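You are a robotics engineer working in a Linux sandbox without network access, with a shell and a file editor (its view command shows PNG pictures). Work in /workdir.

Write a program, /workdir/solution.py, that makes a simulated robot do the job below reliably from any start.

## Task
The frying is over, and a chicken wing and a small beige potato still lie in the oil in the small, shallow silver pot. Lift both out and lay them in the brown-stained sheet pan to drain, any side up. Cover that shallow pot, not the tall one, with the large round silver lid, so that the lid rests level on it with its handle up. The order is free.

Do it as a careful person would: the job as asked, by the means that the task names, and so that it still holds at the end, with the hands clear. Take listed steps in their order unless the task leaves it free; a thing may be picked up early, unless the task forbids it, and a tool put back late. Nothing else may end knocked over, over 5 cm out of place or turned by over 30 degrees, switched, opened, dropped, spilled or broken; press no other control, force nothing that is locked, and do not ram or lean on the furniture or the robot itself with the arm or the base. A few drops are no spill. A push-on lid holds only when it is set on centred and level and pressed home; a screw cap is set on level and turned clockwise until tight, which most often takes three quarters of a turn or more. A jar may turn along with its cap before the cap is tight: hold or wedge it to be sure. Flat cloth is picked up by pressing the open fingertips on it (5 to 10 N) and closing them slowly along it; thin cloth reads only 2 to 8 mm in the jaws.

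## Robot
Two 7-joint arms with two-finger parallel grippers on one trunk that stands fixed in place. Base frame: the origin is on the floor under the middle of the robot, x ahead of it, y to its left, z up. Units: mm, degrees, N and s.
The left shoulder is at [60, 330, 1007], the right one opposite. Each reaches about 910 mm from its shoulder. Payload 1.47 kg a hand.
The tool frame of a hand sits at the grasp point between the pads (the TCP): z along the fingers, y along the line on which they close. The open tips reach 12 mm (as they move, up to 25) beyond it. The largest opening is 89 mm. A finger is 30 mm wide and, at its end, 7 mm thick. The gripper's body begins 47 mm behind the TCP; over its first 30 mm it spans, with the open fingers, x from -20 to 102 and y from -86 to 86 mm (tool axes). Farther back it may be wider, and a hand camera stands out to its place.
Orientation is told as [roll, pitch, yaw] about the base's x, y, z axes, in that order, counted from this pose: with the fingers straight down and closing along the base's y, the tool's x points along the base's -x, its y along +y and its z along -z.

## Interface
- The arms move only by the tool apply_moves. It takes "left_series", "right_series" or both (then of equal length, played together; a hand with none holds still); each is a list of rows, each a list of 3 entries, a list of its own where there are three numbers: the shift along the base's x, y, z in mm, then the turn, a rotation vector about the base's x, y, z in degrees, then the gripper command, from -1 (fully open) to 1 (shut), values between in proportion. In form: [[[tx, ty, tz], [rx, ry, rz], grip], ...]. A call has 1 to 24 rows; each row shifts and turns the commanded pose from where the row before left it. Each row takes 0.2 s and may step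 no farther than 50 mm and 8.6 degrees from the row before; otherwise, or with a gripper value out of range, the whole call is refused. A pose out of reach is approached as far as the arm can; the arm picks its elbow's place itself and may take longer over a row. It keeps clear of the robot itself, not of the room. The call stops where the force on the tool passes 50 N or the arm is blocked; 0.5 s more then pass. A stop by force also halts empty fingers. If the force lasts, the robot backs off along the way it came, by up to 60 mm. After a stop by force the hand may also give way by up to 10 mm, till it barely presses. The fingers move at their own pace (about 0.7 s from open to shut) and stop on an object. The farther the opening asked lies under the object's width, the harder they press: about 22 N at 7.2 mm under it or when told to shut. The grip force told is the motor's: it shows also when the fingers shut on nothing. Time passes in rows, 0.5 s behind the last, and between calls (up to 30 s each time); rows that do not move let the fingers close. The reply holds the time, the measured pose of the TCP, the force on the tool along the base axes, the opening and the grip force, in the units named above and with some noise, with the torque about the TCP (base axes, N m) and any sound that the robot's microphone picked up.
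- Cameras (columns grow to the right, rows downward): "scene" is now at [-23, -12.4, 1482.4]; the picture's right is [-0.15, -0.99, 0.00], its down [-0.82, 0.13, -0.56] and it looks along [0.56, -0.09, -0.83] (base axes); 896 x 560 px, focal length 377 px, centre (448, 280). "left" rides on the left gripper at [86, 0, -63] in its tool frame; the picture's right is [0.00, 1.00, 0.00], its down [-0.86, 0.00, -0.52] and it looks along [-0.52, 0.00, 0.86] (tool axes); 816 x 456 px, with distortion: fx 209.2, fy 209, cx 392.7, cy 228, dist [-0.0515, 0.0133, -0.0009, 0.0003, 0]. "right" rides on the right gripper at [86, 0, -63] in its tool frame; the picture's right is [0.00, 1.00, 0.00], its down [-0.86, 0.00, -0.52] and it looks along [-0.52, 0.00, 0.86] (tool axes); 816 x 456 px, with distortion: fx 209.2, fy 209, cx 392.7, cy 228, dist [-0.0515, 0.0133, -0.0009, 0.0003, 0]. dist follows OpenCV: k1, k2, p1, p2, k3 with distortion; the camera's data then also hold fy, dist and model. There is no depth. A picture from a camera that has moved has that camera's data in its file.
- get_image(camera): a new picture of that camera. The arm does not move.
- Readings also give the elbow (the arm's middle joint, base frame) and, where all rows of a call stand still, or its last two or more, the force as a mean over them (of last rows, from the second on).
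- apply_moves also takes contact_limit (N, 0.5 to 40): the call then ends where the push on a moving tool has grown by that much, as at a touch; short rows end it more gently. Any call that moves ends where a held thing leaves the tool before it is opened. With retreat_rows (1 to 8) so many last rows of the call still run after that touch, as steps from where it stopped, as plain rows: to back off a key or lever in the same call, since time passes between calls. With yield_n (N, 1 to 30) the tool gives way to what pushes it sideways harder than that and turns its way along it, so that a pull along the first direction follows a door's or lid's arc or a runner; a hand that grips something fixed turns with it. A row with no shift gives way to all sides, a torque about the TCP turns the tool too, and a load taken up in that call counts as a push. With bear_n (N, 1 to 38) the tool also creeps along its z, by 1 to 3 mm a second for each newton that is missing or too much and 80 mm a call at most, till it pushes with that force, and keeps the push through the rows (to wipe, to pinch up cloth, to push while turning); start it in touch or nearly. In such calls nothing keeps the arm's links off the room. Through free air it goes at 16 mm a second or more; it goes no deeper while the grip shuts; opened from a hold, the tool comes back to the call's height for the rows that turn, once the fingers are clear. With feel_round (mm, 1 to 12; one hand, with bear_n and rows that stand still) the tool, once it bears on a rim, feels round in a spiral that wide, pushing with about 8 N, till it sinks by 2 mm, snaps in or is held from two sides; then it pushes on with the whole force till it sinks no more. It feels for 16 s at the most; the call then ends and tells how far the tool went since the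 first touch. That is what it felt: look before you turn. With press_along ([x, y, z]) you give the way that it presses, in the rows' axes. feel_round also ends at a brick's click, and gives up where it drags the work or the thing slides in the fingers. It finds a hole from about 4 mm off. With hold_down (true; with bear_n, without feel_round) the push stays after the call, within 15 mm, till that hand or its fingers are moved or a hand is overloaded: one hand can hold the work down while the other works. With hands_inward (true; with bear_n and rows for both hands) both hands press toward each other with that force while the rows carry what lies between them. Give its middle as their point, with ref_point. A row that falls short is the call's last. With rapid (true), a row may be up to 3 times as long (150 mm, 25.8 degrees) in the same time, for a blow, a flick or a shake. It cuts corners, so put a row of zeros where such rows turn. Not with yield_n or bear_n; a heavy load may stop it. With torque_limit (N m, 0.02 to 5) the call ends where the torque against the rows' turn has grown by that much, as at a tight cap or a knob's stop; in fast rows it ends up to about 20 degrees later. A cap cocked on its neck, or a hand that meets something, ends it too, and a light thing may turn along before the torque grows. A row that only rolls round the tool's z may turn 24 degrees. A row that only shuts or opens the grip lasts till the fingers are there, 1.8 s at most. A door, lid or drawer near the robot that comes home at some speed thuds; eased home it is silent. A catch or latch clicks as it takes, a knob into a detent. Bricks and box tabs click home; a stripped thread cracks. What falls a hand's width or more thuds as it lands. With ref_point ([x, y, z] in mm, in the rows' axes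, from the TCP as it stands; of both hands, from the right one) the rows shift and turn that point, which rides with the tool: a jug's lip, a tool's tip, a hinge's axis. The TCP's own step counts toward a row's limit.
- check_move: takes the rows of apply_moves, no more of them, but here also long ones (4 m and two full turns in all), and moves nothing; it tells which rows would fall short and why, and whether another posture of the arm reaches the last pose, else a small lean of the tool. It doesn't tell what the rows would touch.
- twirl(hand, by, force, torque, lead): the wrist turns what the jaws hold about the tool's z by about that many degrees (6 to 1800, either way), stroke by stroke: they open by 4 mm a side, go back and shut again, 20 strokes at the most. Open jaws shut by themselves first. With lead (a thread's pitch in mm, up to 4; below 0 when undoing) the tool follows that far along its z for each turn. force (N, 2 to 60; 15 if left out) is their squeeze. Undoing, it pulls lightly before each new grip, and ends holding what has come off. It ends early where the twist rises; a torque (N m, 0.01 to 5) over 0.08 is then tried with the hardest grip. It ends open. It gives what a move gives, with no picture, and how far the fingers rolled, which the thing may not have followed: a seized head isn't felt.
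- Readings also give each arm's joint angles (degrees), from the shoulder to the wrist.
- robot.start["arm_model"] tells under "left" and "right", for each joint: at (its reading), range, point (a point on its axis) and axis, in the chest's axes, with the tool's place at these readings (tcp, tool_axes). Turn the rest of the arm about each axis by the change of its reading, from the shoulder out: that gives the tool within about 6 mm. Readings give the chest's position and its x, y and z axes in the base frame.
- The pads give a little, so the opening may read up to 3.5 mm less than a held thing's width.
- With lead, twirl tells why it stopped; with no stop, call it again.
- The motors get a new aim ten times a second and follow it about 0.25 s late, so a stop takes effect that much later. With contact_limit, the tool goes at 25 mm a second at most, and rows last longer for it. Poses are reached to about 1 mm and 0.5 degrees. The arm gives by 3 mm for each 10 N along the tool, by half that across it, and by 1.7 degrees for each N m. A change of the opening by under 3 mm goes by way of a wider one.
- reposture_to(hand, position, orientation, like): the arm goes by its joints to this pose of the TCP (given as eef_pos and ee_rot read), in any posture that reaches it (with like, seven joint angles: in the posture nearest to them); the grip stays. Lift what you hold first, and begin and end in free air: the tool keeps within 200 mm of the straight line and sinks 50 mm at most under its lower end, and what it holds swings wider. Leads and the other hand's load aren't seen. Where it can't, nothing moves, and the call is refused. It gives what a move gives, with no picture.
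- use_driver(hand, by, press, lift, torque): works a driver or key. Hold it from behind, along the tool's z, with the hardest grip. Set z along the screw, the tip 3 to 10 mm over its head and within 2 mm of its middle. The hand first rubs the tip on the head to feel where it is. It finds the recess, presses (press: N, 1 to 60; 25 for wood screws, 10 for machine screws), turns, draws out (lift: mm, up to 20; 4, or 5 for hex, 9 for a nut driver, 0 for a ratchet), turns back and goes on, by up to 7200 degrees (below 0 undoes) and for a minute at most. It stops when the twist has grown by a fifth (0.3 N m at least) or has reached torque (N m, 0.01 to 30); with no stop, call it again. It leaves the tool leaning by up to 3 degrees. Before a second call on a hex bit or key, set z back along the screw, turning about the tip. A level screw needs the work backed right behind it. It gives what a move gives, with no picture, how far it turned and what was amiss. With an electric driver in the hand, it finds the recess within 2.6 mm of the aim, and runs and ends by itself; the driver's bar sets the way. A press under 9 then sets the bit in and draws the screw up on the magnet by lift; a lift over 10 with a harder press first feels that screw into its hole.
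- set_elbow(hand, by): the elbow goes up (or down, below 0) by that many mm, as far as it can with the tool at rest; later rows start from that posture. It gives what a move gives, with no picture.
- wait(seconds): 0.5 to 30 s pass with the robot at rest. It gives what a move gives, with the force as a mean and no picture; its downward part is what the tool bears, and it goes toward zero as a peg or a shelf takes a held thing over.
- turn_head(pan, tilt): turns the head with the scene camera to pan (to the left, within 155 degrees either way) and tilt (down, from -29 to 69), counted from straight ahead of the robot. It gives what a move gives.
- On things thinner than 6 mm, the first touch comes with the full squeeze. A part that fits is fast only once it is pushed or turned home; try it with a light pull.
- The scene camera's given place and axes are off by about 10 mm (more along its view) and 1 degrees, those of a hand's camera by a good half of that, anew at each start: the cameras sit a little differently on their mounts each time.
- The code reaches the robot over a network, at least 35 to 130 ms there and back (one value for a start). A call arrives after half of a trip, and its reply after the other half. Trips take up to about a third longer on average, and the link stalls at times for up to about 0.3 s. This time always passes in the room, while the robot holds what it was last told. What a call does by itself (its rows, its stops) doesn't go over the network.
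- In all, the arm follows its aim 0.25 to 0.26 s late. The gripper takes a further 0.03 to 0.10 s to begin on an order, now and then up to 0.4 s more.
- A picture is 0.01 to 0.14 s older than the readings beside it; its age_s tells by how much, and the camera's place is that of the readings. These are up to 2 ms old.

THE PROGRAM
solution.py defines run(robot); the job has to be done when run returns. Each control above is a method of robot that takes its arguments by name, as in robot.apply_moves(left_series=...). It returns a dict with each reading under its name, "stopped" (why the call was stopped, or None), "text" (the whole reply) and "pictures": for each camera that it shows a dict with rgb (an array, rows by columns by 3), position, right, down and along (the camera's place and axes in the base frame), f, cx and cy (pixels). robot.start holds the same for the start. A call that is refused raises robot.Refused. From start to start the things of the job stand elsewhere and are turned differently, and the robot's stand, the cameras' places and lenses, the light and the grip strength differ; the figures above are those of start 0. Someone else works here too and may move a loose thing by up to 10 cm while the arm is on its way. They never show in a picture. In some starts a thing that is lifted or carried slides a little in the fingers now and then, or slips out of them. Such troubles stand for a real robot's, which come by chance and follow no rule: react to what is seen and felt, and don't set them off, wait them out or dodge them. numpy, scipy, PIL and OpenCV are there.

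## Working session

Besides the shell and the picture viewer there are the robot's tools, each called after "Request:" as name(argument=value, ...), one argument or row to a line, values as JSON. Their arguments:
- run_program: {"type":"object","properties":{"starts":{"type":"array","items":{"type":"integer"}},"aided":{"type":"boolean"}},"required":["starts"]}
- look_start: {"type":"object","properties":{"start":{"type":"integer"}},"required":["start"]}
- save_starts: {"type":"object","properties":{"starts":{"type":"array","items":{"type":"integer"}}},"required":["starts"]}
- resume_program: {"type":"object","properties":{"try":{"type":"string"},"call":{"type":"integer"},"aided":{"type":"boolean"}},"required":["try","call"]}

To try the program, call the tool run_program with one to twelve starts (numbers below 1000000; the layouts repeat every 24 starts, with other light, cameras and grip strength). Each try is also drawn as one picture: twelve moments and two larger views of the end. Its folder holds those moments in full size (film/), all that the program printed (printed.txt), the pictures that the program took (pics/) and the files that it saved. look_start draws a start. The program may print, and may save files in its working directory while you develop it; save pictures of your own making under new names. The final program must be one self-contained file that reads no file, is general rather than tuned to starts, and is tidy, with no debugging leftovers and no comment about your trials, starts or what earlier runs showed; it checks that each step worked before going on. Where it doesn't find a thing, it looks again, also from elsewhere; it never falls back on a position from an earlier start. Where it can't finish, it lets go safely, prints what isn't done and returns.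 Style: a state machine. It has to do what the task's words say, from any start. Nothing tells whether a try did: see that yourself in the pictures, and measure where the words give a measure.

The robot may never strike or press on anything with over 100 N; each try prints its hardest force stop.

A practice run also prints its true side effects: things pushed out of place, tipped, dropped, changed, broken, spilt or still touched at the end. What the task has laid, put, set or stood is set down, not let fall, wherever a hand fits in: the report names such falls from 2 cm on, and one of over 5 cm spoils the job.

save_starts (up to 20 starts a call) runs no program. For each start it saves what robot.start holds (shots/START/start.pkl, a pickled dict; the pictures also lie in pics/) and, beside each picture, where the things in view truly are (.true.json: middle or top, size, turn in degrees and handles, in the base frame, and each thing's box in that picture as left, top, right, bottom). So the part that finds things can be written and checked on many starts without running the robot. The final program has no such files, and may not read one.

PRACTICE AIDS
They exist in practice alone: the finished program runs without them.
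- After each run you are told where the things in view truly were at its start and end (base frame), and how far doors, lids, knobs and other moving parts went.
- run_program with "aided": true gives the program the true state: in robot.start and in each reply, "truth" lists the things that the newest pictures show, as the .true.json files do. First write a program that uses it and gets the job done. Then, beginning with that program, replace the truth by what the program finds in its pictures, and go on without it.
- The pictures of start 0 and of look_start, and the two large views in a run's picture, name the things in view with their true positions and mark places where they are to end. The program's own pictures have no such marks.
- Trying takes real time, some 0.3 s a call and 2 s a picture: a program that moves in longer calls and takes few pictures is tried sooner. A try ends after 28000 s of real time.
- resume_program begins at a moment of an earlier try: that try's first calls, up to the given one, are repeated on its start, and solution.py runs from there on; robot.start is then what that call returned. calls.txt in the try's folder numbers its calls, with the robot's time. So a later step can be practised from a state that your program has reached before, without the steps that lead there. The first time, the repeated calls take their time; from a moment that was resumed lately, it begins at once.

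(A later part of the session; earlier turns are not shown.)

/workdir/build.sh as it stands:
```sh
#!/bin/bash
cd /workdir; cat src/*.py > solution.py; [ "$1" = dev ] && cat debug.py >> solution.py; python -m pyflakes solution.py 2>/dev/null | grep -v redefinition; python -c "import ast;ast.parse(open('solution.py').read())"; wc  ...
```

```bash
cd /workdir && cat src/f_job.py; cat debug.py ed.py ld.py
```

```text
# ---------------------------------------------------------------------------- the job

FOOD = ("potato", "wing")
FARTHEST_TO_EMPTY, FARTHEST_TO_COVER = 812.0, 868.0


@dataclass
class HeldLid:
    """The lid's foot point in the tool frame, the hand's lean, and where it was picked up."""
    foot: np.ndarray
    direction: float
    lean: float
    origin: np.ndarray


class Job:
    """State machine: each state is a method that returns the name of the next state."""

    VISITS = {"survey": 3, "calibrate": 4, "inspect_pot": 40, "draw_pot": 8, "shift_piece": 12,
              "pick_piece": 16, "lay_piece": 16, "check_pan": 24, "seek_piece": 8, "return_pot": 8,
              "sight_pot": 10, "pick_lid": 10, "cover_pot": 10, "check_lid": 10, "recover": 20}

    def __init__(self, robot):
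        self.robot = robot
        self.hands = {side: Hand(robot, side) for side in ("left", "right")}
        self.hand = None
        self.white = self.rim_error = self.base_error = None
        self.pot = self.pot_home = self.pot_goal = self.pan = self.lid = None
        self.grasp = self.shift = self.held = self.last_held_at = None
        self.in_pot, self.in_pan, self.lost = {}, {}, set()
        self.pot_empty = self.lid_moved = self.covered = False

    def run(self):
        state, visits = "survey", Counter()
        while state != "finish":
            visits[state] += 1
            if visits[state] > self.VISITS[state]:
                print(f"giving up after too many attempts at {state}")
                break
            print(state)
            try:
                state = getattr(self, state)()
            except (Trouble, self.robot.Refused) as trouble:
                print(f"  {trouble}")
                state = "recover"
        self.finish()

    # ------------------------------------------------------------------ looking

    @property
    def rim_height(self):
        return self.pot[2] + POT_HEIGHT

    def head_view(self):
        return View(self.robot.get_image(camera="scene")["pictures"]["scene"])

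    def head_views(self):
        """Head pictures: as it stands, then turned to either side, then toward the pot again."""
        yield self.head_view()
        for pan in (-35.0, 35.0, 0.0):
            self.robot.turn_head(pan=pan, tilt=50.0)
            yield self.head_view()

    def high_views(self):
        """Pictures from the hand, high above the work, starting at the pot and going round."""
        for aside in (0.0, 45.0, -45.0):
            self.hand.stand_high(self.hand.bearing_to(self.pot) + aside)
            yield self.hand.look()
        self.hand.stand_high(self.hand.bearing_to(self.pot))

    def search(self, name, finder):
        """Search the whole work surface with the head, and failing that with the hand."""
        area = at_height([500.0, 0.0], self.pot[2])
        for views in (self.head_views, self.high_views):
            for view in views():
                found = finder(view, area, 850)
                if found is not None:
                    return found
        raise Trouble(f"the {name} is not in sight")

    def search_pot(self):
        found = self.search("pot", lambda view, area, half: find_pot(view, area, half, area[2] + NEAR_HEIGHTS))
        self.pot = at_height(found, self.pot[2])

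    def search_pan(self):
        self.pan = self.search("pan", lambda view, *area: find_pan(view, white_point([view.picture]), *area))

    def note_pot(self, view):
        """Update the pot's place from a close view; returns how far off it was, or None."""
        found = measure_rim(view, self.pot, 140, POT_LIP, POT_HEIGHT)
        if found is None or abs(found[2] - self.pot[2]) > 12:
            return None
        moved, self.pot = flat_distance(found, self.pot), at_height(found, self.pot[2])
        return moved

    def look_into_pot(self):
        """A picture straight down into the pot, wherever it stands now."""
        self.hand.rise_to(self.rim_height + 35)
        for _ in range(4):
            view = self.hand.look_at(self.pot + POT_HEIGHT * UP, 142, 34)
            moved = self.note_pot(view)
            if moved is None:
                self.hand.stand_high(self.hand.bearing_to(self.pot))
                self.search_pot()
            elif moved < 25:
                return view
        raise Trouble("the pot cannot be measured")

    def food_in_pot(self, view):
        return find_food(view, self.white, self.pot + POT_FLOOR * UP, POT_RADIUS,
                         lambda points: np.linalg.norm((points - self.pot)[..., :2], axis=-1) < POT_INNER + 4)

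    def food_in_pan(self, view):
        return find_food(view, self.white, self.pan.centre + PAN_FLOOR * UP, 280,
                         lambda points: self.pan.margin(points) > 8)

    def note_pan(self, view):
        """Update the pan's place from a view; returns how far off it was, or None."""
        found = find_pan(view, self.white, self.pan.centre, 150)
        if found is None:
            return None
        travel, self.pan = found.centre - self.pan.centre, found
        self.in_pan = {name: piece.shifted(travel) for name, piece in self.in_pan.items()}
        return np.linalg.norm(travel)

    def look_from_above(self, target, distance, aside=0.0):
        """A picture of a place on the work surface, at a slant if it is far away."""
        hand = self.hand
        hand.rise_to(self.rim_height + 50)
        lean = np.interp(hand.distance_to(target), [400, 700, 950], [18, 31, 42])
        return hand.look_at(target, distance, lean, aside, aside)

    def pot_by_head(self, view):
        """Where the head camera puts the pot, or None."""
        rough = find_pot(view, self.pot, 170, self.pot[2] + NEAR_HEIGHTS)
        if rough is None:
            return None
        return search_rings(view, [(POT_LIP, POT_HEIGHT, 1.0)], rough, 50, [self.pot[2]])[0]

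    # ------------------------------------------------------------------ states: getting ready

    def survey(self):
        """Swing both arms out of the head's view, find the pot and choose the nearer arm."""
        for hand in self.hands.values():
            hand.unwind()
        for view in self.head_views():
            self.pot = find_pot(view, np.array([600.0, 0.0, 0.0]), 900, WORK_HEIGHTS)
            if self.pot is not None:
                self.hand = min(self.hands.values(), key=lambda hand: hand.distance_to(self.pot))
                return "calibrate"
        raise Trouble("the pot is not in sight")

    def calibrate(self):
        """See the pot's rim from four sides, to fix both its place and the hand camera's."""
        hand = self.hand
        hand.stand_high(hand.bearing_to(self.pot))
        pictures, centres = [], []
        for sight in ((230, 33, 0, 60), (230, 46, -45, 0), (230, 46, 45, 0), (190, 32, 0, 0)):
            view = hand.look_at(self.pot + POT_HEIGHT * UP, *sight)
            found = find_pot_rim(view, self.pot)
            if found is None:
                raise Trouble("the pot is not where the head saw it")
            self.pot = found
            pictures.append(view.picture)
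            centres.append(found + POT_HEIGHT * UP)
        mount, rim, share = calibrate_mount(pictures, centres, POT_LIP)
        if share < 0.6 or np.linalg.norm(mount[:3]) > 30 or np.linalg.norm(mount[3:]) > 3:
            print("  the views of the pot disagree")
            return "calibrate"
        hand.mount, self.white, self.pot = mount, white_point(pictures), rim - POT_HEIGHT * UP
        return "inspect_pot"

    # ------------------------------------------------------------------ states: the food

    def inspect_pot(self):
        """See what lies in the pot and decide what to do about it."""
        hand = self.hand
        if self.pan is None:
            self.search_pan()
        self.in_pot = self.food_in_pot(self.look_into_pot())
        self.pot_empty = not self.in_pot
        for name in self.in_pot:
            self.in_pan.pop(name, None)
        if self.pot_empty:
            return "seek_piece" if self.missing() else "return_pot"
        distance = hand.distance_to(self.pot)
        if distance > FARTHEST_TO_EMPTY:
            self.pot_goal = FARTHEST_TO_EMPTY - 35
            return "draw_pot"
        pieces = list(self.in_pot.values())
        grasps = [plan_grasp(hand, piece, [p for p in pieces if p is not piece], self.pot) for piece in pieces]
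        self.grasp = max(filter(None, grasps), key=lambda grasp: grasp.clearance, default=None)
        if self.grasp and self.grasp.clearance > ROOM:
            return "pick_piece"
        for piece in sorted(pieces, key=lambda piece: flat_distance(piece.core, self.pot)):
            travel = plan_shift(hand, piece, self.pot)
            if travel is not None and np.linalg.norm(travel) > 6:
                pose = plan_push(hand, piece, travel, self.pot)
                if pose:
                    self.shift = (piece, pose, travel)
                    return "shift_piece"
        if distance > 750:
            self.pot_goal = distance - 45
            return "draw_pot"
        if self.grasp and self.grasp.clearance > 0:
            return "pick_piece"
        raise Trouble("no way to reach the food in the pot")

    def missing(self):
        return [name for name in FOOD if name not in self.in_pan and name not in self.lost]

    def slide_pot(self, goal):
        """Straddle the near rim, clear of the handle, and slide the pot to this distance."""
        hand = self.hand
        view = self.look_from_above(self.pot + POT_HEIGHT * UP, 220)
        if self.note_pot(view) is None:
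            raise Trouble("the pot is not where it was")
        handle = pot_handle_bearing(view, self.pot)
        radial = hand.bearing_to(self.pot)
        lines = [radial + aside for aside in sorted(np.arange(-40.0, 41.0), key=abs)]
        line = next(line for line in lines if abs(wrap(2 * (line - handle))) > 2 * 35)
        travel = (goal - hand.distance_to(self.pot)) / np.cos(np.radians(line - radial))
        opening, slack = 28.0, 9.0
        start = self.pot + (POT_HEIGHT - 10) * UP - (POT_RADIUS - 3) * heading(line)
        end = start + (travel + np.sign(travel) * slack) * heading(line)
        lean = hand.least_lean(max(start, end, key=hand.distance_to) + 15 * UP)
        frame = tool_frame(line, lean, line + 90)
        to_tcp = frame[:, 2] * (10 / -frame[2, 2] - finger_tip(opening))
        start, end = start + to_tcp, end + to_tcp
        hand.open_to(opening)
        hand.move(start - 50 * frame[:, 2], frame)
        if hand.feel_toward(start, 4, step=5):
            raise Trouble("the fingers met the pot's rim")
        if hand.feel_toward(end, 20, step=4):
            raise Trouble("the pot does not slide")
        self.pot = self.pot + travel * heading(line)
        hand.move(hand.position - np.sign(travel) * slack * heading(line), step=5)
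        hand.move(hand.position - 55 * frame[:, 2], step=12)

    def draw_pot(self):
        """Draw the pot nearer, because the hand cannot work in it where it stands."""
        if self.pot_home is None:
            self.pot_home = min(self.hand.distance_to(self.pot), FARTHEST_TO_COVER - 12)
        self.slide_pot(self.pot_goal)
        return "inspect_pot"

    def still_there(self, piece):
        """Whether a last look from just above shows the piece, and its pot, where they were."""
        view = self.hand.look()
        if piece.name in self.in_pot:
            moved = self.note_pot(view)
            if moved is not None and moved > 6:
                return False
        seen = find_food(view, self.white, piece.core - FOOD_MIDDLE * UP, 90,
                         lambda points: np.linalg.norm(points - piece.core, axis=-1) < 90).get(piece.name)
        return seen is not None and flat_distance(seen.core, piece.core) < 9

    def shift_piece(self):
        """Push a piece away from the wall with the fingertips, to make room for the hand."""
        hand = self.hand
        piece, (position, frame), travel = self.shift
        hand.move(at_height(position, self.rim_height + 35), frame)
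        if not self.still_there(piece):
            return "inspect_pot"
        hand.open_to(PUSH_OPENING)
        if hand.feel_toward(position + 12 * UP, 4, step=10):
            raise Trouble("the hand met something above the piece")
        hand.feel_toward(position - 5 * UP, 1.5, step=2)
        hand.feel_toward(hand.position + travel * (1 + 3 / np.linalg.norm(travel)), 10, step=4)
        hand.rise_to(self.rim_height + 35, step=25)
        return "inspect_pot"

    def pick_piece(self):
        """Go straight down over a piece, feel for the floor under it, grip it and lift it."""
        hand, grasp = self.hand, self.grasp
        piece, frame = grasp.piece, grasp.frame
        hand.open_to(grasp.opening)
        hand.move(at_height(grasp.position, self.rim_height + 35), frame)
        if not self.still_there(piece):
            return "inspect_pot" if piece.name in self.in_pot else "seek_piece"
        upward = UP - frame[2, 1] * frame[:, 1]
        for height in (30, 6):
            if hand.feel_toward(grasp.position + height * upward, 4, step=10):
                raise Trouble(f"the hand met something on the way to the {piece.name}")
        hand.open_to(grasp.width + 6)
        if hand.feel_toward(grasp.position - 5 * upward, 3, step=2):
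            hand.move(hand.position + 2 * UP)
        hand.open_to(0)
        if hand.opening < 12:
            raise Trouble(f"the fingers missed the {piece.name}")
        self.held = Piece(piece.name, *((points - hand.position) @ hand.frame for points in (piece.core, piece.outline)))
        self.in_pot.pop(piece.name, None)
        self.carry(hand.position + 25 * UP, step=8)
        self.carry(at_height(hand.position, self.rim_height + 75), step=20)
        return "lay_piece"

    def holding(self):
        return self.hand.grip == 1 and self.hand.opening > 2.5

    def carry(self, position, frame=None, step=30.0):
        """Move with something in the fingers, and make sure that it still is."""
        try:
            self.hand.move(position, frame, step)
        finally:
            self.last_held_at = self.hand.position
        if not self.holding():
            raise Trouble("the load has slipped out of the fingers")

    def lay_piece(self):
        """Carry the held piece over the pan, look again, and lower it until it touches."""
        hand, held = self.hand, self.held
        for _ in range(4):
            taken = [piece.core for piece in self.in_pan.values()]
            pose = plan_lay(hand, held, self.pan, taken, self.pot)
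            if pose is None:
                raise Trouble("no free place in the pan is within reach")
            position, frame = pose
            self.carry(at_height(position, self.rim_height + 75), frame)
            moved = self.note_pan(hand.look())
            if moved is None:
                self.search_pan()
            elif moved < 20:
                break
        self.carry(position + 65 * UP, step=20)
< truncated lines 325-347 >
...        self.search_pan()
                continue
            self.in_pan.update(self.food_in_pan(view))
            if all(name in self.in_pan for name in expected):
                break
        print(f"  in the pan: {sorted(self.in_pan)}")
        if not self.covered:
            return "inspect_pot"
        return "seek_piece" if self.missing() else "finish"

    def seek_piece(self):
        """Look for a piece that is neither in the pot nor in the pan, where it may have fallen."""
        hand, name = self.hand, self.missing()[0]
        places = [self.last_held_at, (self.pot + self.pan.centre) / 2, self.pot, self.pan.centre]
        for place in (at_height(place, self.pot[2]) for place in places if place is not None):
            piece = self.food_near(name, place, 330, 350)
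            piece = piece and self.food_near(name, at_height(piece.core, self.pot[2]), 110, 260)
            if piece and self.pan.margin(piece.core) > 12:
                self.in_pan[name] = piece
                break
            self.grasp = piece and plan_grasp(hand, piece, [], self.pot)
            if self.grasp and self.grasp.clearance > 0:
                return "pick_piece"
        else:
            print(f"  the {name} is out of sight or reach")
            self.lost.add(name)
        return "check_pan"

    def food_near(self, name, place, half, distance):
        def off_the_pot(points):
            return np.linalg.norm((points - self.pot)[..., :2], axis=-1) > POT_RADIUS

        return find_food(self.look_from_above(place, distance), self.white, place, half, off_the_pot).get(name)

    # ------------------------------------------------------------------ states: the lid

    def return_pot(self):
        """Slide a pot that was drawn nearer back to its place, as far as the lid can follow."""
        distance = self.hand.distance_to(self.pot)
        goal = min(distance, FARTHEST_TO_COVER) if self.pot_home is None else self.pot_home
        if abs(goal - distance) < 12:
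            self.pot_home = None
            return "sight_pot"
        self.slide_pot(min(goal, FARTHEST_TO_COVER - 12))
        return "inspect_pot"

    def sight_pot(self):
        """See the pot with hand and head at once: the held lid will hide it from the hand."""
        self.robot.turn_head(pan=0.5 * bearing(self.pot), tilt=52.0)
        self.hand.stand_high(self.hand.bearing_to(self.pot))
        seen = find_pot(self.hand.look(), self.pot, 150, [self.pot[2]])
        if seen is None or flat_distance(seen, self.pot) > 12:
            return "inspect_pot"
        view = self.head_view()
        seen = self.pot_by_head(view)
        if seen is None:
            raise Trouble("the head does not see the pot")
        self.rim_error, self.base_error = seen - self.pot, pot_under_lid(view, seen, 30) - self.pot
        return "pick_lid"

    def locate_lid(self):
        """Measure the lid from above; returns the direction of its handle."""
        hand = self.hand
        for _ in range(4):
            if self.lid is None:
                self.lid = self.search("lid", find_lid)
            hand.rise_to(self.rim_height + 90)
            lean = np.interp(hand.distance_to(self.lid), [350, 800], [8, 33])
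            view = hand.look_at(self.lid, 290, lean, ahead=0.1)
            before, self.lid = self.lid, measure_rim(view, self.lid, 150, LID_RADIUS, LID_PLATE)
            if self.lid is not None and flat_distance(before, self.lid) < 45:
                return lid_bar_bearing(view, self.lid)
        raise Trouble("the lid cannot be measured")

    def lid_grip(self, direction, lean):
        """Pose with the bar between the pads and the fingertips just above the lid's plate."""
        frame = tool_frame(direction, lean)
        lowest = 3 + 15 * frame[2, 0]
        depth = (LID_BAR - LID_PLATE - lowest) / -frame[2, 2]
        return self.lid + LID_BAR * UP - frame[:, 2] * (finger_tip(8.0) - depth), frame

    def lid_route(self, held):
        """Poses of the hand with the lid: low and short of the pot, over the pot, and on it."""
        hand = self.hand
        radial = hand.bearing_to(self.pot)
        short = self.pot - 360 * heading(radial) + 45 * UP
        aside = np.copysign(65, wrap(held.direction - hand.bearing_to(held.origin)))
        sideways, outward = tool_frame(radial + aside, held.lean), tool_frame(radial, held.lean)
        on_pot = self.pot + POT_HEIGHT * UP - outward @ held.foot
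        on_pot -= np.clip(hand.overreach(on_pot, outward), 0, 20) * heading(radial)
        return (short - sideways @ held.foot, sideways), (on_pot + 30 * UP, outward), (on_pot, outward)

    def plan_lid_grip(self, bar):
        """A grip that leans along the bar by as much as reaching the pot takes, and gets there."""
        hand = self.hand
        over_pot = self.pot + (POT_HEIGHT + LID_BAR) * UP
        radial = hand.bearing_to(self.lid)
        options = []
        for spare in (10, -10):
            lean = hand.least_lean(over_pot + spare * heading(hand.bearing_to(self.pot)))
            for direction in (bar, bar + 180):
                position, frame = self.lid_grip(direction, lean)
                rank = (hand.excess_lean(position, frame) > 3, spare < 0, abs(wrap(direction - radial)))
                options.append((rank, position, frame, HeldLid((self.lid - position) @ frame, direction, lean, self.lid)))
        for _, position, frame, held in sorted(options, key=lambda option: option[0]):
            route = self.lid_route(held)[self.lid_is_near_pot():]
            if hand.can_reach((position + 90 * UP, frame), (position, frame), (position + 35 * UP, frame), *route):
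                return position, frame, held
        raise Trouble("no grip on the lid's handle reaches the pot")

    def lid_is_near_pot(self):
        return bool(flat_distance(self.lid, self.pot) < 250)

    def pick_lid(self):
        """Feel for the lid's plate with the bar between the fingers, grip the bar and lift."""
        hand = self.hand
        position, frame, held = self.plan_lid_grip(self.locate_lid())
        hand.open_to(45)
        hand.move(position + 90 * UP, frame)
        seen = measure_rim(hand.look(), self.lid, 150, LID_RADIUS, LID_PLATE)
        if seen is not None and flat_distance(seen, self.lid) > 10:
            self.lid = seen
            return "pick_lid"
        if hand.feel_toward(position + 5 * UP, 4, step=10) or not hand.feel_toward(position - 12 * UP, 2.5, step=2):
            raise Trouble("the lid's plate is not where it was seen")
        hand.move(hand.position + 4.5 * UP)
        hand.open_to(0)
        if not 3 < hand.opening < 15:
            raise Trouble("the fingers missed the lid's handle")
        self.held = held
        self.covered, self.lid_moved = False, True
        self.carry(hand.position + 35 * UP, step=6)
        return "cover_pot"

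    def cover_pot(self):
        """Carry the lid low to short of the pot, look again, then raise it and set it on."""
        hand = self.hand
        if not self.lid_is_near_pot():
            self.carry(*self.lid_route(self.held)[0], step=22)
            seen = self.pot_by_head(self.head_view())
            if seen is not None and flat_distance(seen - self.rim_error, self.pot) > 8:
                self.pot = seen - self.rim_error
        _, over_pot, (position, frame) = self.lid_route(self.held)
        if hand.overreach(position, frame) > 3:
            self.put_back_lid()
            return "inspect_pot"
        self.carry(at_height(hand.position, over_pot[0][2]), step=20)
        self.carry(*over_pot, step=22)
        touched = hand.feel_toward(position + 8 * UP, 5, step=5) or hand.feel_toward(position - 15 * UP, 4.5, step=2)
        if not touched or not self.holding():
            raise Trouble("the lid did not come to rest on the pot")
        self.lid = self.pot + POT_HEIGHT * UP
        self.release()
        return "check_lid"

    def put_back_lid(self):
        """Set the held lid down where it was picked up."""
        hand, held = self.hand, self.held
        frame = tool_frame(held.direction, held.lean)
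        position = held.origin - frame @ held.foot
        self.carry(at_height(position, max(hand.position[2], position[2] + 30)), frame, step=22)
        hand.feel_toward(position - 15 * UP, 4.5, step=4)
        self.lid = held.origin
        self.release()

    def check_lid(self):
        """See that the lid lies level at the height of the pot's rim, with the pot right under it."""
        view = self.look_from_above(self.pot + POT_HEIGHT * UP, 300)
        self.lid = measure_rim(view, self.pot + POT_HEIGHT * UP, 150, LID_RADIUS, LID_PLATE)
        if self.lid is None or abs(self.lid[2] - self.rim_height) > 12:
            print("  the lid is not on the pot")
            return "pick_lid"
        self.hand.stand_high(self.hand.bearing_to(self.pot))
        self.pot = pot_under_lid(self.head_view(), self.pot + self.base_error, 130) - self.base_error
        offset = flat_distance(self.pot, self.lid)
        print(f"  the lid lies {offset:.0f} mm off the pot's middle")
        if offset > 22:
            return "pick_lid"
        self.covered = True
        return "check_pan"

    # ------------------------------------------------------------------ states: trouble and the end

    def recover(self):
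        """Back off after a failed step and go on from what the hand and the cameras now tell."""
        hand = self.hand
        if self.white is None:
            return "survey"
        if self.held and self.holding():
            if isinstance(self.held, Piece):
                hand.rise_to(self.rim_height + 75, step=20)
                return "lay_piece"
            hand.move(hand.position + 25 * UP, step=8)
            self.put_back_lid()
            return "sight_pot"
        dropped, self.held = self.held, None
        if hand.grip == 1:
            hand.open_to(max(hand.opening + 15, 45))
        hand.rise_to(self.rim_height + 60, step=20)
        if isinstance(dropped, HeldLid):
            self.lid = at_height(hand.position, self.pot[2])
        if self.lid_moved and not self.covered:
            return "check_lid"
        return "check_pan" if dropped or self.covered else "inspect_pot"

    def finish(self):
        """Set down whatever is still held, take the hand away and tell what is left undone."""
        hand = self.hand
        try:
            if self.held and self.holding():
                hand.feel_toward(at_height(hand.position, self.pot[2]), 4, step=4)
                self.release()
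            if hand:
                hand.stand_high(hand.bearing_to(hand.position))
        except (Trouble, self.robot.Refused) as trouble:
            print(f"the hand could not be taken clear: {trouble}")
        undone = [f"the {name} is not in the pan" for name in FOOD if name not in self.in_pan]
        undone += [] if self.covered else ["the pot is not covered"]
        print("not done: " + "; ".join(undone) if undone else "done")


def run(robot):
    Job(robot).run()


# ---- development only
import pickle as _pk, time as _tm
class _Spy:
    def __init__(s,r): s.r=r; s.start=r.start; s.Refused=r.Refused; s.T={}; s.n=0; s.t=0; s.log=[]; s.job=None; s.state=''; s.see(r.start)
    def see(s,d):
        for t in d.get('truth') or []:
            k=[k for k in('wing','potato','lid','fry pot','pan','') if k in t['name']][0].replace('fry ','')
            if not k or 'centre' not in t: continue
            p=np.array(t['centre'])
            if k in s.T and np.linalg.norm(p-s.T[k][0])>4 and not (s.job and s.job.held): print('   ~',k,s.T[k][0],'->',p,'yaw',t.get('yaw'),'tilt',t.get('tilt'),'call',s.n)
            s.T[k]=(p,t.get('yaw'))
    def __getattr__(s,n):
        f=getattr(s.r,n)
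        def g(**k):
            d=f(**k); s.n+=1; s.t=d.get('t',s.t); s.see(d)
            if d.get('stopped') and 'as much as was asked' not in d['stopped']: print('   ! stop',s.n,d['stopped'][:150])
            snd=[l for l in d.get('text','').split('\n') if 'sound' in l.lower() or 'heard' in l.lower()]
            if snd: print('   ! ',snd[0][:100],s.n)
            if n=='get_image':
                import inspect
                j=s.job; fn=[x.function for x in inspect.stack()[1:7] if x.function not in('look','look_at','g')]
                p=dict(list(d['pictures'].values())[0]); p['rgb']=cv2.imencode('.png',p['rgb'])[1]
                s.log.append(dict(pic=p,cam=k['camera'],call=s.n,fn=fn,T=dict(s.T),mount=j.hand.mount if j.hand else None,white=j.white,pot=j.pot,pan=j.pan and (j.pan.centre,j.pan.yaw),held=type(j.held).__name__))
            return d
        return g
_print=print; _buf=[]
def print(*a):
    t=' '.join(map(str,a))
    if t in Job.VISITS: _buf.append(t); return
    _print(*_buf,t.strip() if t.strip()[0]=='[' else t); _buf.clear()
def run(robot):
    np.set_printoptions(precision=1,suppress=True,linewidth=200)
    spy=_Spy(robot); job=spy.job=Job(spy)
    for name in Job.VISITS:
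        def wrap_(f,name=name):
            def g():
                r=f(); h=job.hand; o=''
                if name in('calibrate','inspect_pot','cover_pot','check_lid') and 'pot' in spy.T: o+=f' potErr {job.pot-spy.T["pot"][0]+[0,0,50]}'
                if name=='calibrate': o+=f' mount {h.mount}'
                if r=='pick_piece' and name!='pick_piece': G=job.grasp; o+=f' {G.piece.name} cl {G.clearance:.0f} w {G.width:.0f} polar {h.to_polar(G.position,G.frame).round()}'
                if name in('pick_piece','pick_lid'): o+=f' width {h.opening} q {np.round(h.reading[h.side+"_joint angles"])}'
                if h and (h.flipped or h.reading[h.side+'_joint angles'][5]<12): o+=f' WRIST {np.round(h.reading[h.side+"_joint angles"])}'
                print(f'     [{spy.n} t={spy.t:.0f}]'+o); return r
            return g
        setattr(job,name,wrap_(getattr(job,name)))
    try: job.run()
    finally: _pk.dump(spy.log,open('log.pkl','wb'))
class F:
    def __init__(s,k):
        import glob; s.f=k if k.endswith('.py') else glob.glob(f'src/{k}_*.py')[0]; s.s=open(s.f).read()
    def __enter__(s): return s
    def __exit__(s,*e):
        if e[0] is None: open(s.f,'w').write(s.s)
    def rep(s,a,b):
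        assert a in s.s,a; s.s=s.s.replace(a,b)
    def sub(s,a,b,new):
        i=s.s.index(a); j=s.s.index(b,i); s.s=s.s[:i]+new+s.s[j:]
import pickle,cv2,glob,numpy as np
def logs(run):
    L=pickle.load(open(glob.glob(f'runs/{run}/log.pkl')[0],'rb'))
    for e in L: e['pic']['rgb']=cv2.imdecode(e['pic']['rgb'],1)
    return L
if __name__=='__main__':
    import sys; from mont import mont
    L=logs(sys.argv[1])
    if len(sys.argv)==2: print([(e['call'],e['fn'][0]) for e in L])
    else:
        ims=[]
        for e in L:
            if str(e['call']) in sys.argv[2:]: im=e['pic']['rgb'].copy(); cv2.putText(im,f"{e['call']} {e['fn'][0]}",(5,20),0,.7,(0,255,0),2); ims.append(cv2.resize(im,(612,342),interpolation=cv2.INTER_AREA))
        mont(ims,min(3,len(ims)),'v.png')
```

```bash
cd /workdir && sed -n 318,352p src/f_job.py; cat t6.py; cat data.py; cat mont.py; nproc; ls; ls runs | tail -8
```

```text
            self.carry(at_height(position, self.rim_height + 75), frame)
            moved = self.note_pan(hand.look())
            if moved is None:
                self.search_pan()
            elif moved < 20:
                break
        self.carry(position + 65 * UP, step=20)
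        touched = hand.feel_toward(position + 12 * UP, 3, step=10) or hand.feel_toward(position - 20 * UP, 2, step=2)
        if not self.holding():
            raise Trouble(f"the {held.name} has slipped out of the fingers")
        if not touched:
            raise Trouble("the pan is not under the hand")
        self.release()
        return "check_pan"

    def release(self):
        hand = self.hand
        hand.open_to(hand.opening + 12)
        hand.open_to(hand.opening + 14)
        self.held, self.last_held_at = None, hand.position
        hand.move(hand.position + 45 * (UP - hand.frame[2, 1] * hand.frame[:, 1]), step=12)

    def check_pan(self):
        """See which pieces lie in the pan."""
        expected = [name for name in FOOD if name not in self.in_pot and name not in self.lost]
        self.in_pan = {}
        for aside in (0.0, 20.0, -20.0):
            view = self.look_from_above(self.pan.centre, 350, aside)
            if self.note_pan(view) is None:
                self.search_pan()
                continue
            self.in_pan.update(self.food_in_pan(view))
            if all(name in self.in_pan for name in expected):
                break
        print(f"  in the pan: {sorted(self.in_pan)}")
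from data import *
import time,types
m=src('a','b','c','d','e'); M=pickle.load(open('mounts.pkl','rb'))
st=pickle.load(open('shots/0/start.pkl','rb')) 
print(len(m.hand_points(50.)))
def desc(h,p,F):
    q=h.to_polar(p,F); return np.r_[q[0],q[2],-q[4],q[3],q[5]].round()
for s in (0,1,2,4,14):
    T=tru(s); W=m.white_point([pic(s,f'p{i}') for i in range(4)])
    h=m.Hand(types.SimpleNamespace(start=st),'left' if T['pot']['p'][1]>0 else 'right'); pot=m.at_height(T['pot']['p'],752)
    F=m.find_food(m.View(pic(s,'p0'),M[s]),W,pot+[0,0,3.5],110,lambda g:np.linalg.norm((g-pot)[...,:2],axis=-1)<108)
    if s==14:
        d=-68*m.heading(h.bearing_to(pot)); pot=pot+d
        for f in F.values(): f.core+=d; f.outline+=d
    pan=m.Pan(m.at_height(T['pan']['p'],752),T['pan']['yaw']+90); taken=[]
    for k,f in F.items():
      for sh in ((0,) if k=='potato' else (0,1)):
        if sh:
            d=m.plan_shift(h,f,pot); d=d if d is not None else (pot-f.core)*[1,1,0]; t=time.time(); r=m.plan_push(h,f,d,pot); print('   drag',d,r and desc(h,*r),m.plan_push.info,round(time.time()-t,1)); f.core+=d; f.outline+=d
        t=time.time(); g=m.plan_grasp(h,f,[F['wing']] if k=='potato' else [],pot); t=time.time()-t
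        if g is None: print(s,k,None); continue
        held=m.Piece(k,(f.core-g.position)@g.frame,(f.outline-g.position)@g.frame); h.reading=dict(st); h.reading[h.side+'_gripper_width']=g.width-3
        t2=time.time(); L=m.plan_lay(h,held,pan,taken,pot); t2=time.time()-t2; c=L[0]+L[1]@held.core
        if k=='potato': taken.append(c)
        print(s,k,desc(h,g.position,g.frame),'w',round(g.width),g.opening,'cl',round(g.clearance,1),round(g.merit,1),round(t,1),'lay',desc(h,*L),pan.local(c).round(),round(c[2]-755),round(t2,1))
import glob,pickle,numpy as np
np.set_printoptions(precision=1,suppress=True,linewidth=170)
def src(*parts):
    g={}; import sys,types
    m=types.ModuleType('sol'); sys.modules['sol']=m
    exec(compile(''.join(open(f).read() for f in sorted(glob.glob('src/*.py')) if f[4] in parts),'sol','exec'),m.__dict__); return m
def pic(s,n):
    d=pickle.load(open(glob.glob(f'runs/01[01]_start{s}/{n}.pkl')[0],'rb')); return list(d['pictures'].values())[0]
def tru(s):
    T={}
    for n in ('s0','p0','n0','l0'):
        for t in pickle.load(open(glob.glob(f'runs/01[01]_start{s}/{n}.pkl')[0],'rb'))['truth']:
            if 'top' not in t or 'pan' not in T: T[[k for k in('wing','potato','lid','fry pot','pan','') if k in t['name']][0].replace('fry ','')]=t
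    for t in T.values(): t['p']=np.array(t.get('centre',t.get('top')))
    return T
import sys,pickle,numpy as np,cv2
from PIL import Image
def load(f):
    d=pickle.load(open(f,'rb')); return list(d['pictures'].values())[0],d
def mont(ims,cols,out,scale=1):
    ims=[cv2.resize(i,None,fx=scale,fy=scale,interpolation=cv2.INTER_CUBIC if scale>1 else cv2.INTER_AREA) for i in ims]
    h=max(i.shape[0] for i in ims); w=max(i.shape[1] for i in ims); rows=-(-len(ims)//cols)
    W=np.zeros((rows*h,cols*w,3),np.uint8)
    for k,i in enumerate(ims):
        if i.ndim==2: i=np.dstack([i]*3)
        W[k//cols*h:k//cols*h+i.shape[0],k%cols*w:k%cols*w+i.shape[1]]=i
    Image.fromarray(W).save(out)
if __name__=='__main__':
    mont([load(f'{sys.argv[1]}/{n}.pkl')[0]['rgb'] for n in sys.argv[3:]],int(sys.argv[2]),'v.png')
2
base.py
body.py
build.sh
camu.py
data.py
debug.py
ed.py
f3.py
feas.py
feas2.py
kin.py
ld.py
m0.png
m1.png
mont.py
mounts.pkl
mounts119.pkl
pics
runs
shots
solution.py
src
start0
t1.py
t10.py
t11.py
t12.py
t2.py
t3.py
t4.py
t5.py
t6.py
t7.py
t8.py
t9.py
tl.py
v.png
v1.png
011_start20
011_start21
011_start22
011_start23
012_start0
013_start0
013_start14
013_start4
```

```bash
cd /workdir && ./build.sh dev
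```

```text
1341 solution.py
```

Request:
run_program(
  starts=[0,1,2,8,13,22],
  aided=true,
)

```text
start 0: the program ran to its end; ended at 184 s after 116 calls; force stops 0; side effects: none; picture: runs/014_start0/film.png
truly, at the start (base frame, mm): chicken wing middle [773.0, -508.0, 772.0], turned -135.0 degrees; stained sheet pan top [718.0, 0.0, 755.0], turned -135.0 degrees; new potato middle [838.0, -575.0, 771.0], turned -135.0 degrees; pot lid middle [316.0, -210.0, 775.0], turned -64.0 degrees; shallow fry pot middle [806.0, -537.0, 802.0], turned -45.0 degrees
truly, at the end (base frame, mm): chicken wing middle [701.0, -33.0, 771.0], turned -148.0 degrees; stained sheet pan top [718.0, 0.0, 755.0], turned -135.0 degrees; new potato middle [772.0, -135.0, 771.0], turned -64.0 degrees; pot lid middle [803.0, -537.0, 875.0], turned -16.0 degrees; shallow fry pot middle [806.0, -537.0, 802.0], turned -45.0 degrees
truly, parts that move: yellow lighter trigger slides from 0 (shut) to 9 (open) mm: -0 at the start, -0 to -0 on the way, -0 at the end; thermometer spring clip turns from -8 (shut) to 30 (open) degrees: -5.7 at the start, -5.7 to -5.7 on the way, -5.7 at the end
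survey [5 t=10]
calibrate [15 t=26] potErr [-0.9  0.  -1.7] mount [ 1.9 -3.1 -5.2 -0.6  0.6  0.1]
inspect_pot [18 t=29] potErr [-1.  -0.4 -1.7] potato cl 23 w 48 polar [805. -17. 783. -16. -28. -28.]
pick_piece [29 t=45] width 51.0 q [ -8.  57. -10.  50. -13.  48.  40.]
lay_piece [37 t=61]
check_pan   in the pan: ['potato']
[41 t=65]
inspect_pot [43 t=69] potErr [-0.9 -0.2 -1.7] WRIST [-21.  31.   5. 103.  -7.  12.   4.]
shift_piece    ~ wing [ 773. -508.  772.] -> [ 782. -546.  775.] yaw -151.0 tilt 14 call 49
   ~ wing [ 782. -546.  775.] -> [ 781. -551.  771.] yaw -150.0 tilt 23 call 50
[50 t=84]
inspect_pot [53 t=87] potErr [-0.9 -0.1 -1.7] wing cl 15 w 36 polar [762. -16. 784.  -0. -12.  42.]
pick_piece [64 t=103] width 33.2 q [-18.  69.  12.  20. -11.  79. -40.]
lay_piece [72 t=120]
check_pan   in the pan: ['potato', 'wing']
[76 t=124]
inspect_pot [78 t=128] potErr [-1.  -0.1 -1.7]
return_pot [78 t=128]
sight_pot [84 t=135]
pick_lid [96 t=154] width 7.5 q [-16. -34.  60. 163.  16.  42.  89.]
cover_pot [105 t=170] potErr [-1.  -0.1 -1.7]
check_lid   the lid lies 0 mm off the pot's middle
[111 t=176] potErr [-5.  -0.1 -1.7]
check_pan   in the pan: ['potato', 'wing']
[113 t=179]
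done

start 1: the program ran to its end; ended at 186 s after 117 calls; force stops 0; side effects: none; picture: runs/014_start1/film.png
truly, at the start (base frame, mm): stained sheet pan top [754.0, 106.0, 755.0], turned -135.0 degrees; new potato middle [873.0, -469.0, 771.0], turned -135.0 degrees; pot lid middle [375.0, -155.0, 775.0], turned -37.0 degrees; shallow fry pot middle [842.0, -431.0, 802.0], turned -45.0 degrees
truly, at the end (base frame, mm): chicken wing middle [727.0, 71.0, 771.0], turned -129.0 degrees; stained sheet pan top [754.0, 106.0, 755.0], turned -135.0 degrees; new potato middle [798.0, -41.0, 771.0], turned -72.0 degrees; pot lid middle [840.0, -432.0, 875.0], turned -7.0 degrees; shallow fry pot middle [842.0, -431.0, 802.0], turned -45.0 degrees
truly, parts that move: yellow lighter trigger slides from 0 (shut) to 9 (open) mm: -0 at the start, -0 to -0 on the way, -0 at the end
survey [5 t=10]
calibrate [15 t=27] potErr [ 0.  -0.6 -1. ] mount [ 0.9 -2.9 -6.1 -1.2  0.2  0.2]
inspect_pot [18 t=30] potErr [-0.  -0.9 -1. ] potato cl 18 w 48 polar [813.  -9. 785. -16. -28. -21.]
pick_piece [29 t=46] width 51.3 q [ -4.  66.  -5.  33. -16.  56.  32.]
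lay_piece [37 t=63]
check_pan   in the pan: ['potato']
[41 t=67]
inspect_pot [43 t=71] potErr [ 0.1 -0.9 -1. ]
shift_piece    ~ wing [ 808. -402.  772.] -> [ 839. -446.  774.] yaw -138.0 tilt 14 call 49
   ~ wing [ 839. -446.  774.] -> [ 839. -450.  771.] yaw -138.0 tilt 23 call 50
[50 t=85]
inspect_pot [54 t=90] potErr [ 0.2 -0.9 -1. ] wing cl 20 w 36 polar [793.  -8. 788.   0. -20.  56.]
pick_piece [65 t=106] width 31.2 q [-12.  67.  17.  28. -16.  67. -53.]
lay_piece [73 t=122]
check_pan   in the pan: ['potato', 'wing']
[77 t=126]
inspect_pot [79 t=130] potErr [-0.2 -0.7 -1. ]
return_pot [79 t=130]
sight_pot [85 t=136]
pick_lid [97 t=154] width 7.9 q [  3. -11.  35. 155. -31.  31. 102.]
cover_pot [106 t=171] potErr [-0.2 -0.7 -1. ]
check_lid   the lid lies 3 mm off the pot's middle
[112 t=177] potErr [-0.2 -0.7 -1. ]
check_pan   in the pan: ['potato', 'wing']
[114 t=181]
done

start 2: the program ran to its end; ended at 211 s after 128 calls; force stops 0; side effects: none; picture: runs/014_start2/film.png
truly, at the start (base frame, mm): stained sheet pan top [683.0, -35.0, 755.0], turned -135.0 degrees; new potato middle [803.0, -610.0, 771.0], turned -135.0 degrees; pot lid middle [342.0, -243.0, 775.0], turned -52.0 degrees; shallow fry pot middle [771.0, -573.0, 802.0], turned -45.0 degrees
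truly, at the end (base frame, mm): chicken wing middle [670.0, -67.0, 771.0], turned -154.0 degrees; stained sheet pan top [683.0, -35.0, 755.0], turned -135.0 degrees; new potato middle [741.0, -170.0, 771.0], turned -63.0 degrees; pot lid middle [770.0, -573.0, 875.0], turned -19.0 degrees; shallow fry pot middle [771.0, -573.0, 802.0], turned -45.0 degrees
truly, parts that move: yellow lighter trigger slides from 0 (shut) to 9 (open) mm: -0 at the start, -0 to -0 on the way, -0 at the end; thermometer spring clip turns from -8 (shut) to 30 (open) degrees: -5.7 at the start, -5.7 to -5.7 on the way, -5.7 at the end
survey [5 t=10]
calibrate [15 t=26] potErr [-1.  -0.3 -1.6] mount [ -1.5  -2.6 -14.2  -0.3   0.2  -0.1]
inspect_pot [18 t=29] potErr [-1.   0.1 -1.6] potato cl 22 w 49 polar [787. -20. 782. -12. -21. -28.] WRIST [-27.  28.   8. 108. -13.  11.  10.]
pick_piece [29 t=47] width 50.7 q [-15.  60.  -6.  40.  -9.  60.  34.]
lay_piece [37 t=64]
check_pan   in the pan: ['potato']
[41 t=68]
inspect_pot [43 t=72] potErr [-1.1  0.1 -1.6] WRIST [-22.  28.   3. 108.  -5.  11.   4.]
shift_piece    ~ wing [ 738. -544.  772.] -> [ 743. -560.  771.] yaw -141.0 tilt 27 call 49
[50 t=86]
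inspect_pot [54 t=90] potErr [-0.9 -0.  -1.6] WRIST [-22.  28.   4. 108.  -6.  11.   4.]
shift_piece    ~ wing [ 743. -559.  771.] -> [ 741. -566.  771.] yaw -147.0 tilt 23 call 59
   ~ wing [ 741. -566.  771.] -> [ 744. -584.  771.] yaw -158.0 tilt 37 call 60
[61 t=105]
inspect_pot [64 t=109] potErr [-1.  -0.1 -1.6] wing cl 18 w 35 polar [741. -20. 782.   4.  -7.  42.] WRIST [-21.  28.   2. 108.  -4.  11.   3.]
pick_piece   the move fell short
recover [76 t=127]
lay_piece [84 t=145]
check_pan   in the pan: ['potato', 'wing']
[88 t=149]
inspect_pot [90 t=153] potErr [-0.8 -0.  -1.6] WRIST [-14.  28.  -4. 108.   8.  11.  -6.]
return_pot [90 t=153] WRIST [-14.  28.  -4. 108.   8.  11.  -6.]
sight_pot [96 t=160]
pick_lid [108 t=179] width 7.5 q [-11. -28.  41. 166.   8.  33.  72.]
cover_pot [117 t=196] potErr [-0.8 -0.  -1.6]
check_lid   the lid lies 2 mm off the pot's middle
[123 t=202] potErr [-0.8 -0.  -1.6]
check_pan   in the pan: ['potato', 'wing']
[125 t=206]
done

start 8: the program ran to its end; ended at 210 s after 137 calls; force stops 0; side effects: none; picture: runs/014_start8/film.png
truly, at the start (base frame, mm): chicken wing middle [738.0, -544.0, 772.0], turned -135.0 degrees; stained sheet pan top [683.0, -35.0, 755.0], turned -135.0 degrees; new potato middle [803.0, -610.0, 771.0], turned -135.0 degrees; pot lid middle [327.0, -327.0, 775.0], turned 126.0 degrees; shallow fry pot middle [771.0, -573.0, 802.0], turned -45.0 degrees
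truly, at the end (base frame, mm): chicken wing middle [659.0, -56.0, 771.0], turned -148.0 degrees; stained sheet pan top [683.0, -35.0, 755.0], turned -135.0 degrees; new potato middle [725.0, -161.0, 771.0], turned -57.0 degrees; pot lid middle [771.0, -572.0, 875.0], turned 161.0 degrees; shallow fry pot middle [771.0, -573.0, 802.0], turned -45.0 degrees
truly, parts that move: yellow lighter trigger slides from 0 (shut) to 9 (open) mm: -0 at the start, -0 to -0 on the way, -0 at the end; thermometer spring clip turns from -8 (shut) to 30 (open) degrees: -5.7 at the start, -5.7 to -5.7 on the way, -5.7 at the end
survey [5 t=10]
calibrate [15 t=25] potErr [-0.7  0.8 -1.1] mount [-2.5 -3.2 -6.1 -0.2 -0.  -0.5]
inspect_pot [18 t=28] potErr [-0.8  0.5 -1.1] potato cl 21 w 50 polar [787. -20. 783. -12. -21. -35.] WRIST [-27.  28.   8. 108. -13.  11.  10.]
pick_piece [29 t=46] width 51.6 q [-14.  60.  -8.  39.  -7.  61.  41.]
lay_piece [37 t=62]
check_pan   in the pan: ['potato']
[41 t=66]
inspect_pot [43 t=70] potErr [-0.5  1.1 -1.1] WRIST [-22.  27.   3. 108.  -4.  11.   3.]
shift_piece    ~ wing [ 738. -544.  772.] -> [ 757. -577.  772.] yaw -140.0 tilt 38 call 49
   ~ wing [ 757. -577.  772.] -> [ 753. -575.  771.] yaw -139.0 tilt 23 call 50
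[50 t=84]
inspect_pot [54 t=89] potErr [-0.7  0.8 -1.1] wing cl 13 w 24 polar [727. -20. 783.  -7.  -4.  55.] WRIST [-23.  28.   4. 107.  -5.  11.   4.]
pick_piece   the move fell short
recover [66 t=107]
lay_piece [74 t=123]
check_pan   in the pan: ['potato']
[82 t=132]
inspect_pot [84 t=136] potErr [-0.4  1.5 -1.1] WRIST [-17.  28.  -2. 108.   2.  11.  -2.]
seek_piece   the wing is out of sight or reach
[95 t=151]
check_pan   in the pan: ['potato']
[97 t=152]
inspect_pot [99 t=157] potErr [-0.6  0.7 -1.1] WRIST [-17.  27.  -1. 109.   3.  10.  -2.]
return_pot [99 t=157] WRIST [-17.  27.  -1. 109.   3.  10.  -2.]
sight_pot [105 t=163]
pick_lid [117 t=181] width 7.4 q [-17. -36.  33. 174.  11.  33.  57.]
cover_pot [126 t=196] potErr [-0.6  0.7 -1.1]
check_lid   the lid lies 4 mm off the pot's middle
[132 t=201] potErr [-4.6  0.7 -1.1]
check_pan   in the pan: ['potato']
[134 t=205]
not done: the wing is not in the pan

start 13: the program ran to its end; ended at 192 s after 118 calls; force stops 0; side effects: none; picture: runs/014_start13/film.png
truly, at the start (base frame, mm): stained sheet pan top [683.0, -35.0, 755.0], turned -135.0 degrees; new potato middle [803.0, -611.0, 771.0], turned -135.0 degrees; pot lid middle [281.0, -224.0, 775.0], turned 137.0 degrees; shallow fry pot middle [771.0, -573.0, 802.0], turned -45.0 degrees; stained sheet pan middle [683.0, -35.0, 765.0], turned -134.0 degrees
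truly, at the end (base frame, mm): chicken wing middle [776.0, -68.0, 771.0], turned -155.0 degrees; stained sheet pan top [683.0, -35.0, 755.0], turned -135.0 degrees; new potato middle [721.0, -153.0, 771.0], turned -53.0 degrees; pot lid middle [771.0, -573.0, 875.0], turned 161.0 degrees; shallow fry pot middle [771.0, -573.0, 802.0], turned -45.0 degrees
truly, parts that move: yellow lighter trigger slides from 0 (shut) to 9 (open) mm: -0 at the start, -0 to -0 on the way, -0 at the end; thermometer spring clip turns from -8 (shut) to 30 (open) degrees: -5.7 at the start, -5.7 to -5.7 on the way, -5.7 at the end
survey [5 t=10]
calibrate [15 t=26] potErr [-0.2  0.7 -1.5] mount [1.6 3.4 6.5 0.1 0.8 0.1]
inspect_pot [18 t=30] potErr [-0.3  0.4 -1.5] potato cl 20 w 51 polar [788. -20. 783. -12. -21. -35.] WRIST [-27.  28.   8. 108. -13.  11.  10.]
pick_piece [29 t=47] width 52.8 q [-14.  61.  -8.  38.  -7.  61.  41.]
lay_piece [37 t=64]
check_pan   in the pan: ['potato']
[41 t=68]
inspect_pot [43 t=72] potErr [-0.2  0.6 -1.5] WRIST [-22.  28.   4. 108.  -6.  10.   5.]
shift_piece    ~ wing [ 738. -544.  772.] -> [ 754. -578.  771.] yaw -144.0 tilt 38 call 49
[50 t=86]
inspect_pot [54 t=90] potErr [-0.4  0.4 -1.5] wing cl 16 w 37 polar [742. -19. 783.  14.  -8.  56.] WRIST [-22.  28.   4. 108.  -7.  10.   5.]
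pick_piece [65 t=107] width 33.1 q [-27.  68.  22.  22.  -6.  84. -57.]
lay_piece   the move fell short
recover [66 t=110]
lay_piece [74 t=126]
check_pan   in the pan: ['potato', 'wing']
[78 t=130]
inspect_pot [80 t=135] potErr [-0.4  0.5 -1.5] WRIST [-18.  28.  -0. 108.   3.  10.  -2.]
return_pot [80 t=135] WRIST [-18.  28.  -0. 108.   3.  10.  -2.]
sight_pot [86 t=141]
pick_lid [98 t=161] width 7.5 q [ 11. -40.  32. 175.   9.  39.  74.]
cover_pot [107 t=178] potErr [-0.4  0.5 -1.5]
check_lid   the lid lies 6 mm off the pot's middle
[113 t=184] potErr [-4.4 -3.5 -1.5]
check_pan   in the pan: ['potato', 'wing']
[115 t=187]
done

start 22: the program ran to its end; ended at 200 s after 120 calls; force stops 0; side effects: none; picture: runs/014_start22/film.png
truly, at the start (base frame, mm): stained sheet pan top [754.0, 106.0, 755.0], turned -135.0 degrees; new potato middle [873.0, -469.0, 771.0], turned -135.0 degrees; pot lid middle [358.0, -147.0, 775.0], turned 62.0 degrees; shallow fry pot middle [842.0, -431.0, 802.0], turned -45.0 degrees
truly, at the end (base frame, mm): chicken wing middle [724.0, 74.0, 771.0], turned -128.0 degrees; stained sheet pan top [754.0, 106.0, 755.0], turned -135.0 degrees; new potato middle [798.0, -26.0, 771.0], turned -85.0 degrees; pot lid middle [854.0, -435.0, 875.0], turned 172.0 degrees; shallow fry pot middle [842.0, -431.0, 802.0], turned -45.0 degrees
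truly, parts that move: yellow lighter trigger slides from 0 (shut) to 9 (open) mm: -0 at the start, -0 to -0 on the way, -0 at the end; thermometer spring clip turns from -8 (shut) to 30 (open) degrees: -5.7 at the start, -5.7 to -5.7 on the way, -5.7 at the end
survey [5 t=10]
calibrate [15 t=28] potErr [-0.   0.4 -1.3] mount [ 4.2  0.2 10.  -0.8 -0.2  0.1]
inspect_pot [18 t=32] potErr [ 0.1  0.3 -1.3] potato cl 18 w 49 polar [814.  -9. 785. -16. -28. -21.]
pick_piece [29 t=49] width 51.3 q [ -4.  64.  -4.  37. -18.  54.  33.]
lay_piece [39 t=68]
check_pan   in the pan: ['potato']
[43 t=72]
inspect_pot [45 t=76] potErr [-0.   0.1 -1.3]
shift_piece    ~ wing [ 809. -402.  772.] -> [ 833. -446.  774.] yaw -140.0 tilt 7 call 51
   ~ wing [ 833. -446.  774.] -> [ 837. -455.  771.] yaw -140.0 tilt 37 call 52
[52 t=91]
inspect_pot [55 t=94] potErr [ 0.1  0.2 -1.3] wing cl 15 w 36 polar [792.  -8. 788.   0. -20.  49.]
pick_piece [66 t=111] width 30.1 q [-12.  67.  15.  26. -15.  67. -46.]
lay_piece [74 t=128]
check_pan   in the pan: ['potato', 'wing']
[78 t=132]
inspect_pot [80 t=136] potErr [ 0.2  0.3 -1.3]
return_pot [80 t=136]
sight_pot [86 t=143]
pick_lid [98 t=164] width 7.6 q [ 18.   6.  20. 133. -12.  63. 165.]
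cover_pot [107 t=182] potErr [12.2 -3.7 -1.3]
check_lid   the lid lies 13 mm off the pot's middle
[113 t=189] potErr [ 0.2  4.3 -1.3]
check_pan   in the pan: ['potato', 'wing']
[117 t=195]
done
```

```bash
cd /workdir && python ld.py 014_start8; python ld.py 014_start22; sed -n 60,70p runs/014_start8/calls.txt | cut -c1-300; python ld.py 014_start8 17 42 53 77 79 81 133
```

```text
[(5, 'head_view'), (9, 'calibrate'), (11, 'calibrate'), (13, 'calibrate'), (15, 'calibrate'), (16, 'head_view'), (18, 'look_into_pot'), (21, 'still_there'), (31, 'lay_piece'), (41, 'look_from_above'), (43, 'look_into_pot'), (45, 'still_there'), (54, 'look_into_pot'), (57, 'still_there'), (68, 'lay_piece'), (78, 'look_from_above'), (80, 'look_from_above'), (82, 'look_from_above'), (84, 'look_into_pot'), (87, 'look_from_above'), (89, 'look_from_above'), (91, 'look_from_above'), (93, 'look_from_above'), (95, 'look_from_above'), (97, 'look_from_above'), (99, 'look_into_pot'), (104, 'sight_pot'), (105, 'head_view'), (106, 'head_view'), (108, 'locate_lid'), (112, 'pick_lid'), (119, 'head_view'), (129, 'look_from_above'), (132, 'head_view'), (134, 'look_from_above')]
[(5, 'head_view'), (9, 'calibrate'), (11, 'calibrate'), (13, 'calibrate'), (15, 'calibrate'), (16, 'head_view'), (18, 'look_into_pot'), (21, 'still_there'), (31, 'lay_piece'), (33, 'lay_piece'), (43, 'look_from_above'), (45, 'look_into_pot'), (47, 'still_there'), (55, 'look_into_pot'), (58, 'still_there'), (68, 'lay_piece'), (78, 'look_from_above'), (80, 'look_into_pot'), (85, 'sight_pot'), (86, 'head_view'), (87, 'head_view'), (89, 'locate_lid'), (93, 'pick_lid'), (100, 'head_view'), (110, 'look_from_above'), (113, 'head_view'), (115, 'look_from_above'), (117, 'look_from_above')]
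60 98.4 s apply_moves
61 100.1 s apply_moves
62 101.0 s apply_moves
63 102.0 s apply_moves
64 103.5 s apply_moves
65 105.2 s apply_moves
66 106.7 s apply_moves
67 112.7 s apply_moves
68 112.8 s get_image
69 115.0 s apply_moves
70 117.6 s apply_movesTraceback (most recent call last):
  File "/workdir/ld.py", line 14, in <module>
    mont(ims,min(3,len(ims)),'v.png')
    ~~~~^^^^^^^^^^^^^^^^^^^^^^^^^^^^^
  File "/workdir/mont.py", line 7, in mont
    h=max(i.shape[0] for i in ims); w=max(i.shape[1] for i in ims); rows=-(-len(ims)//cols)
ValueError: max() iterable argument is empty
```

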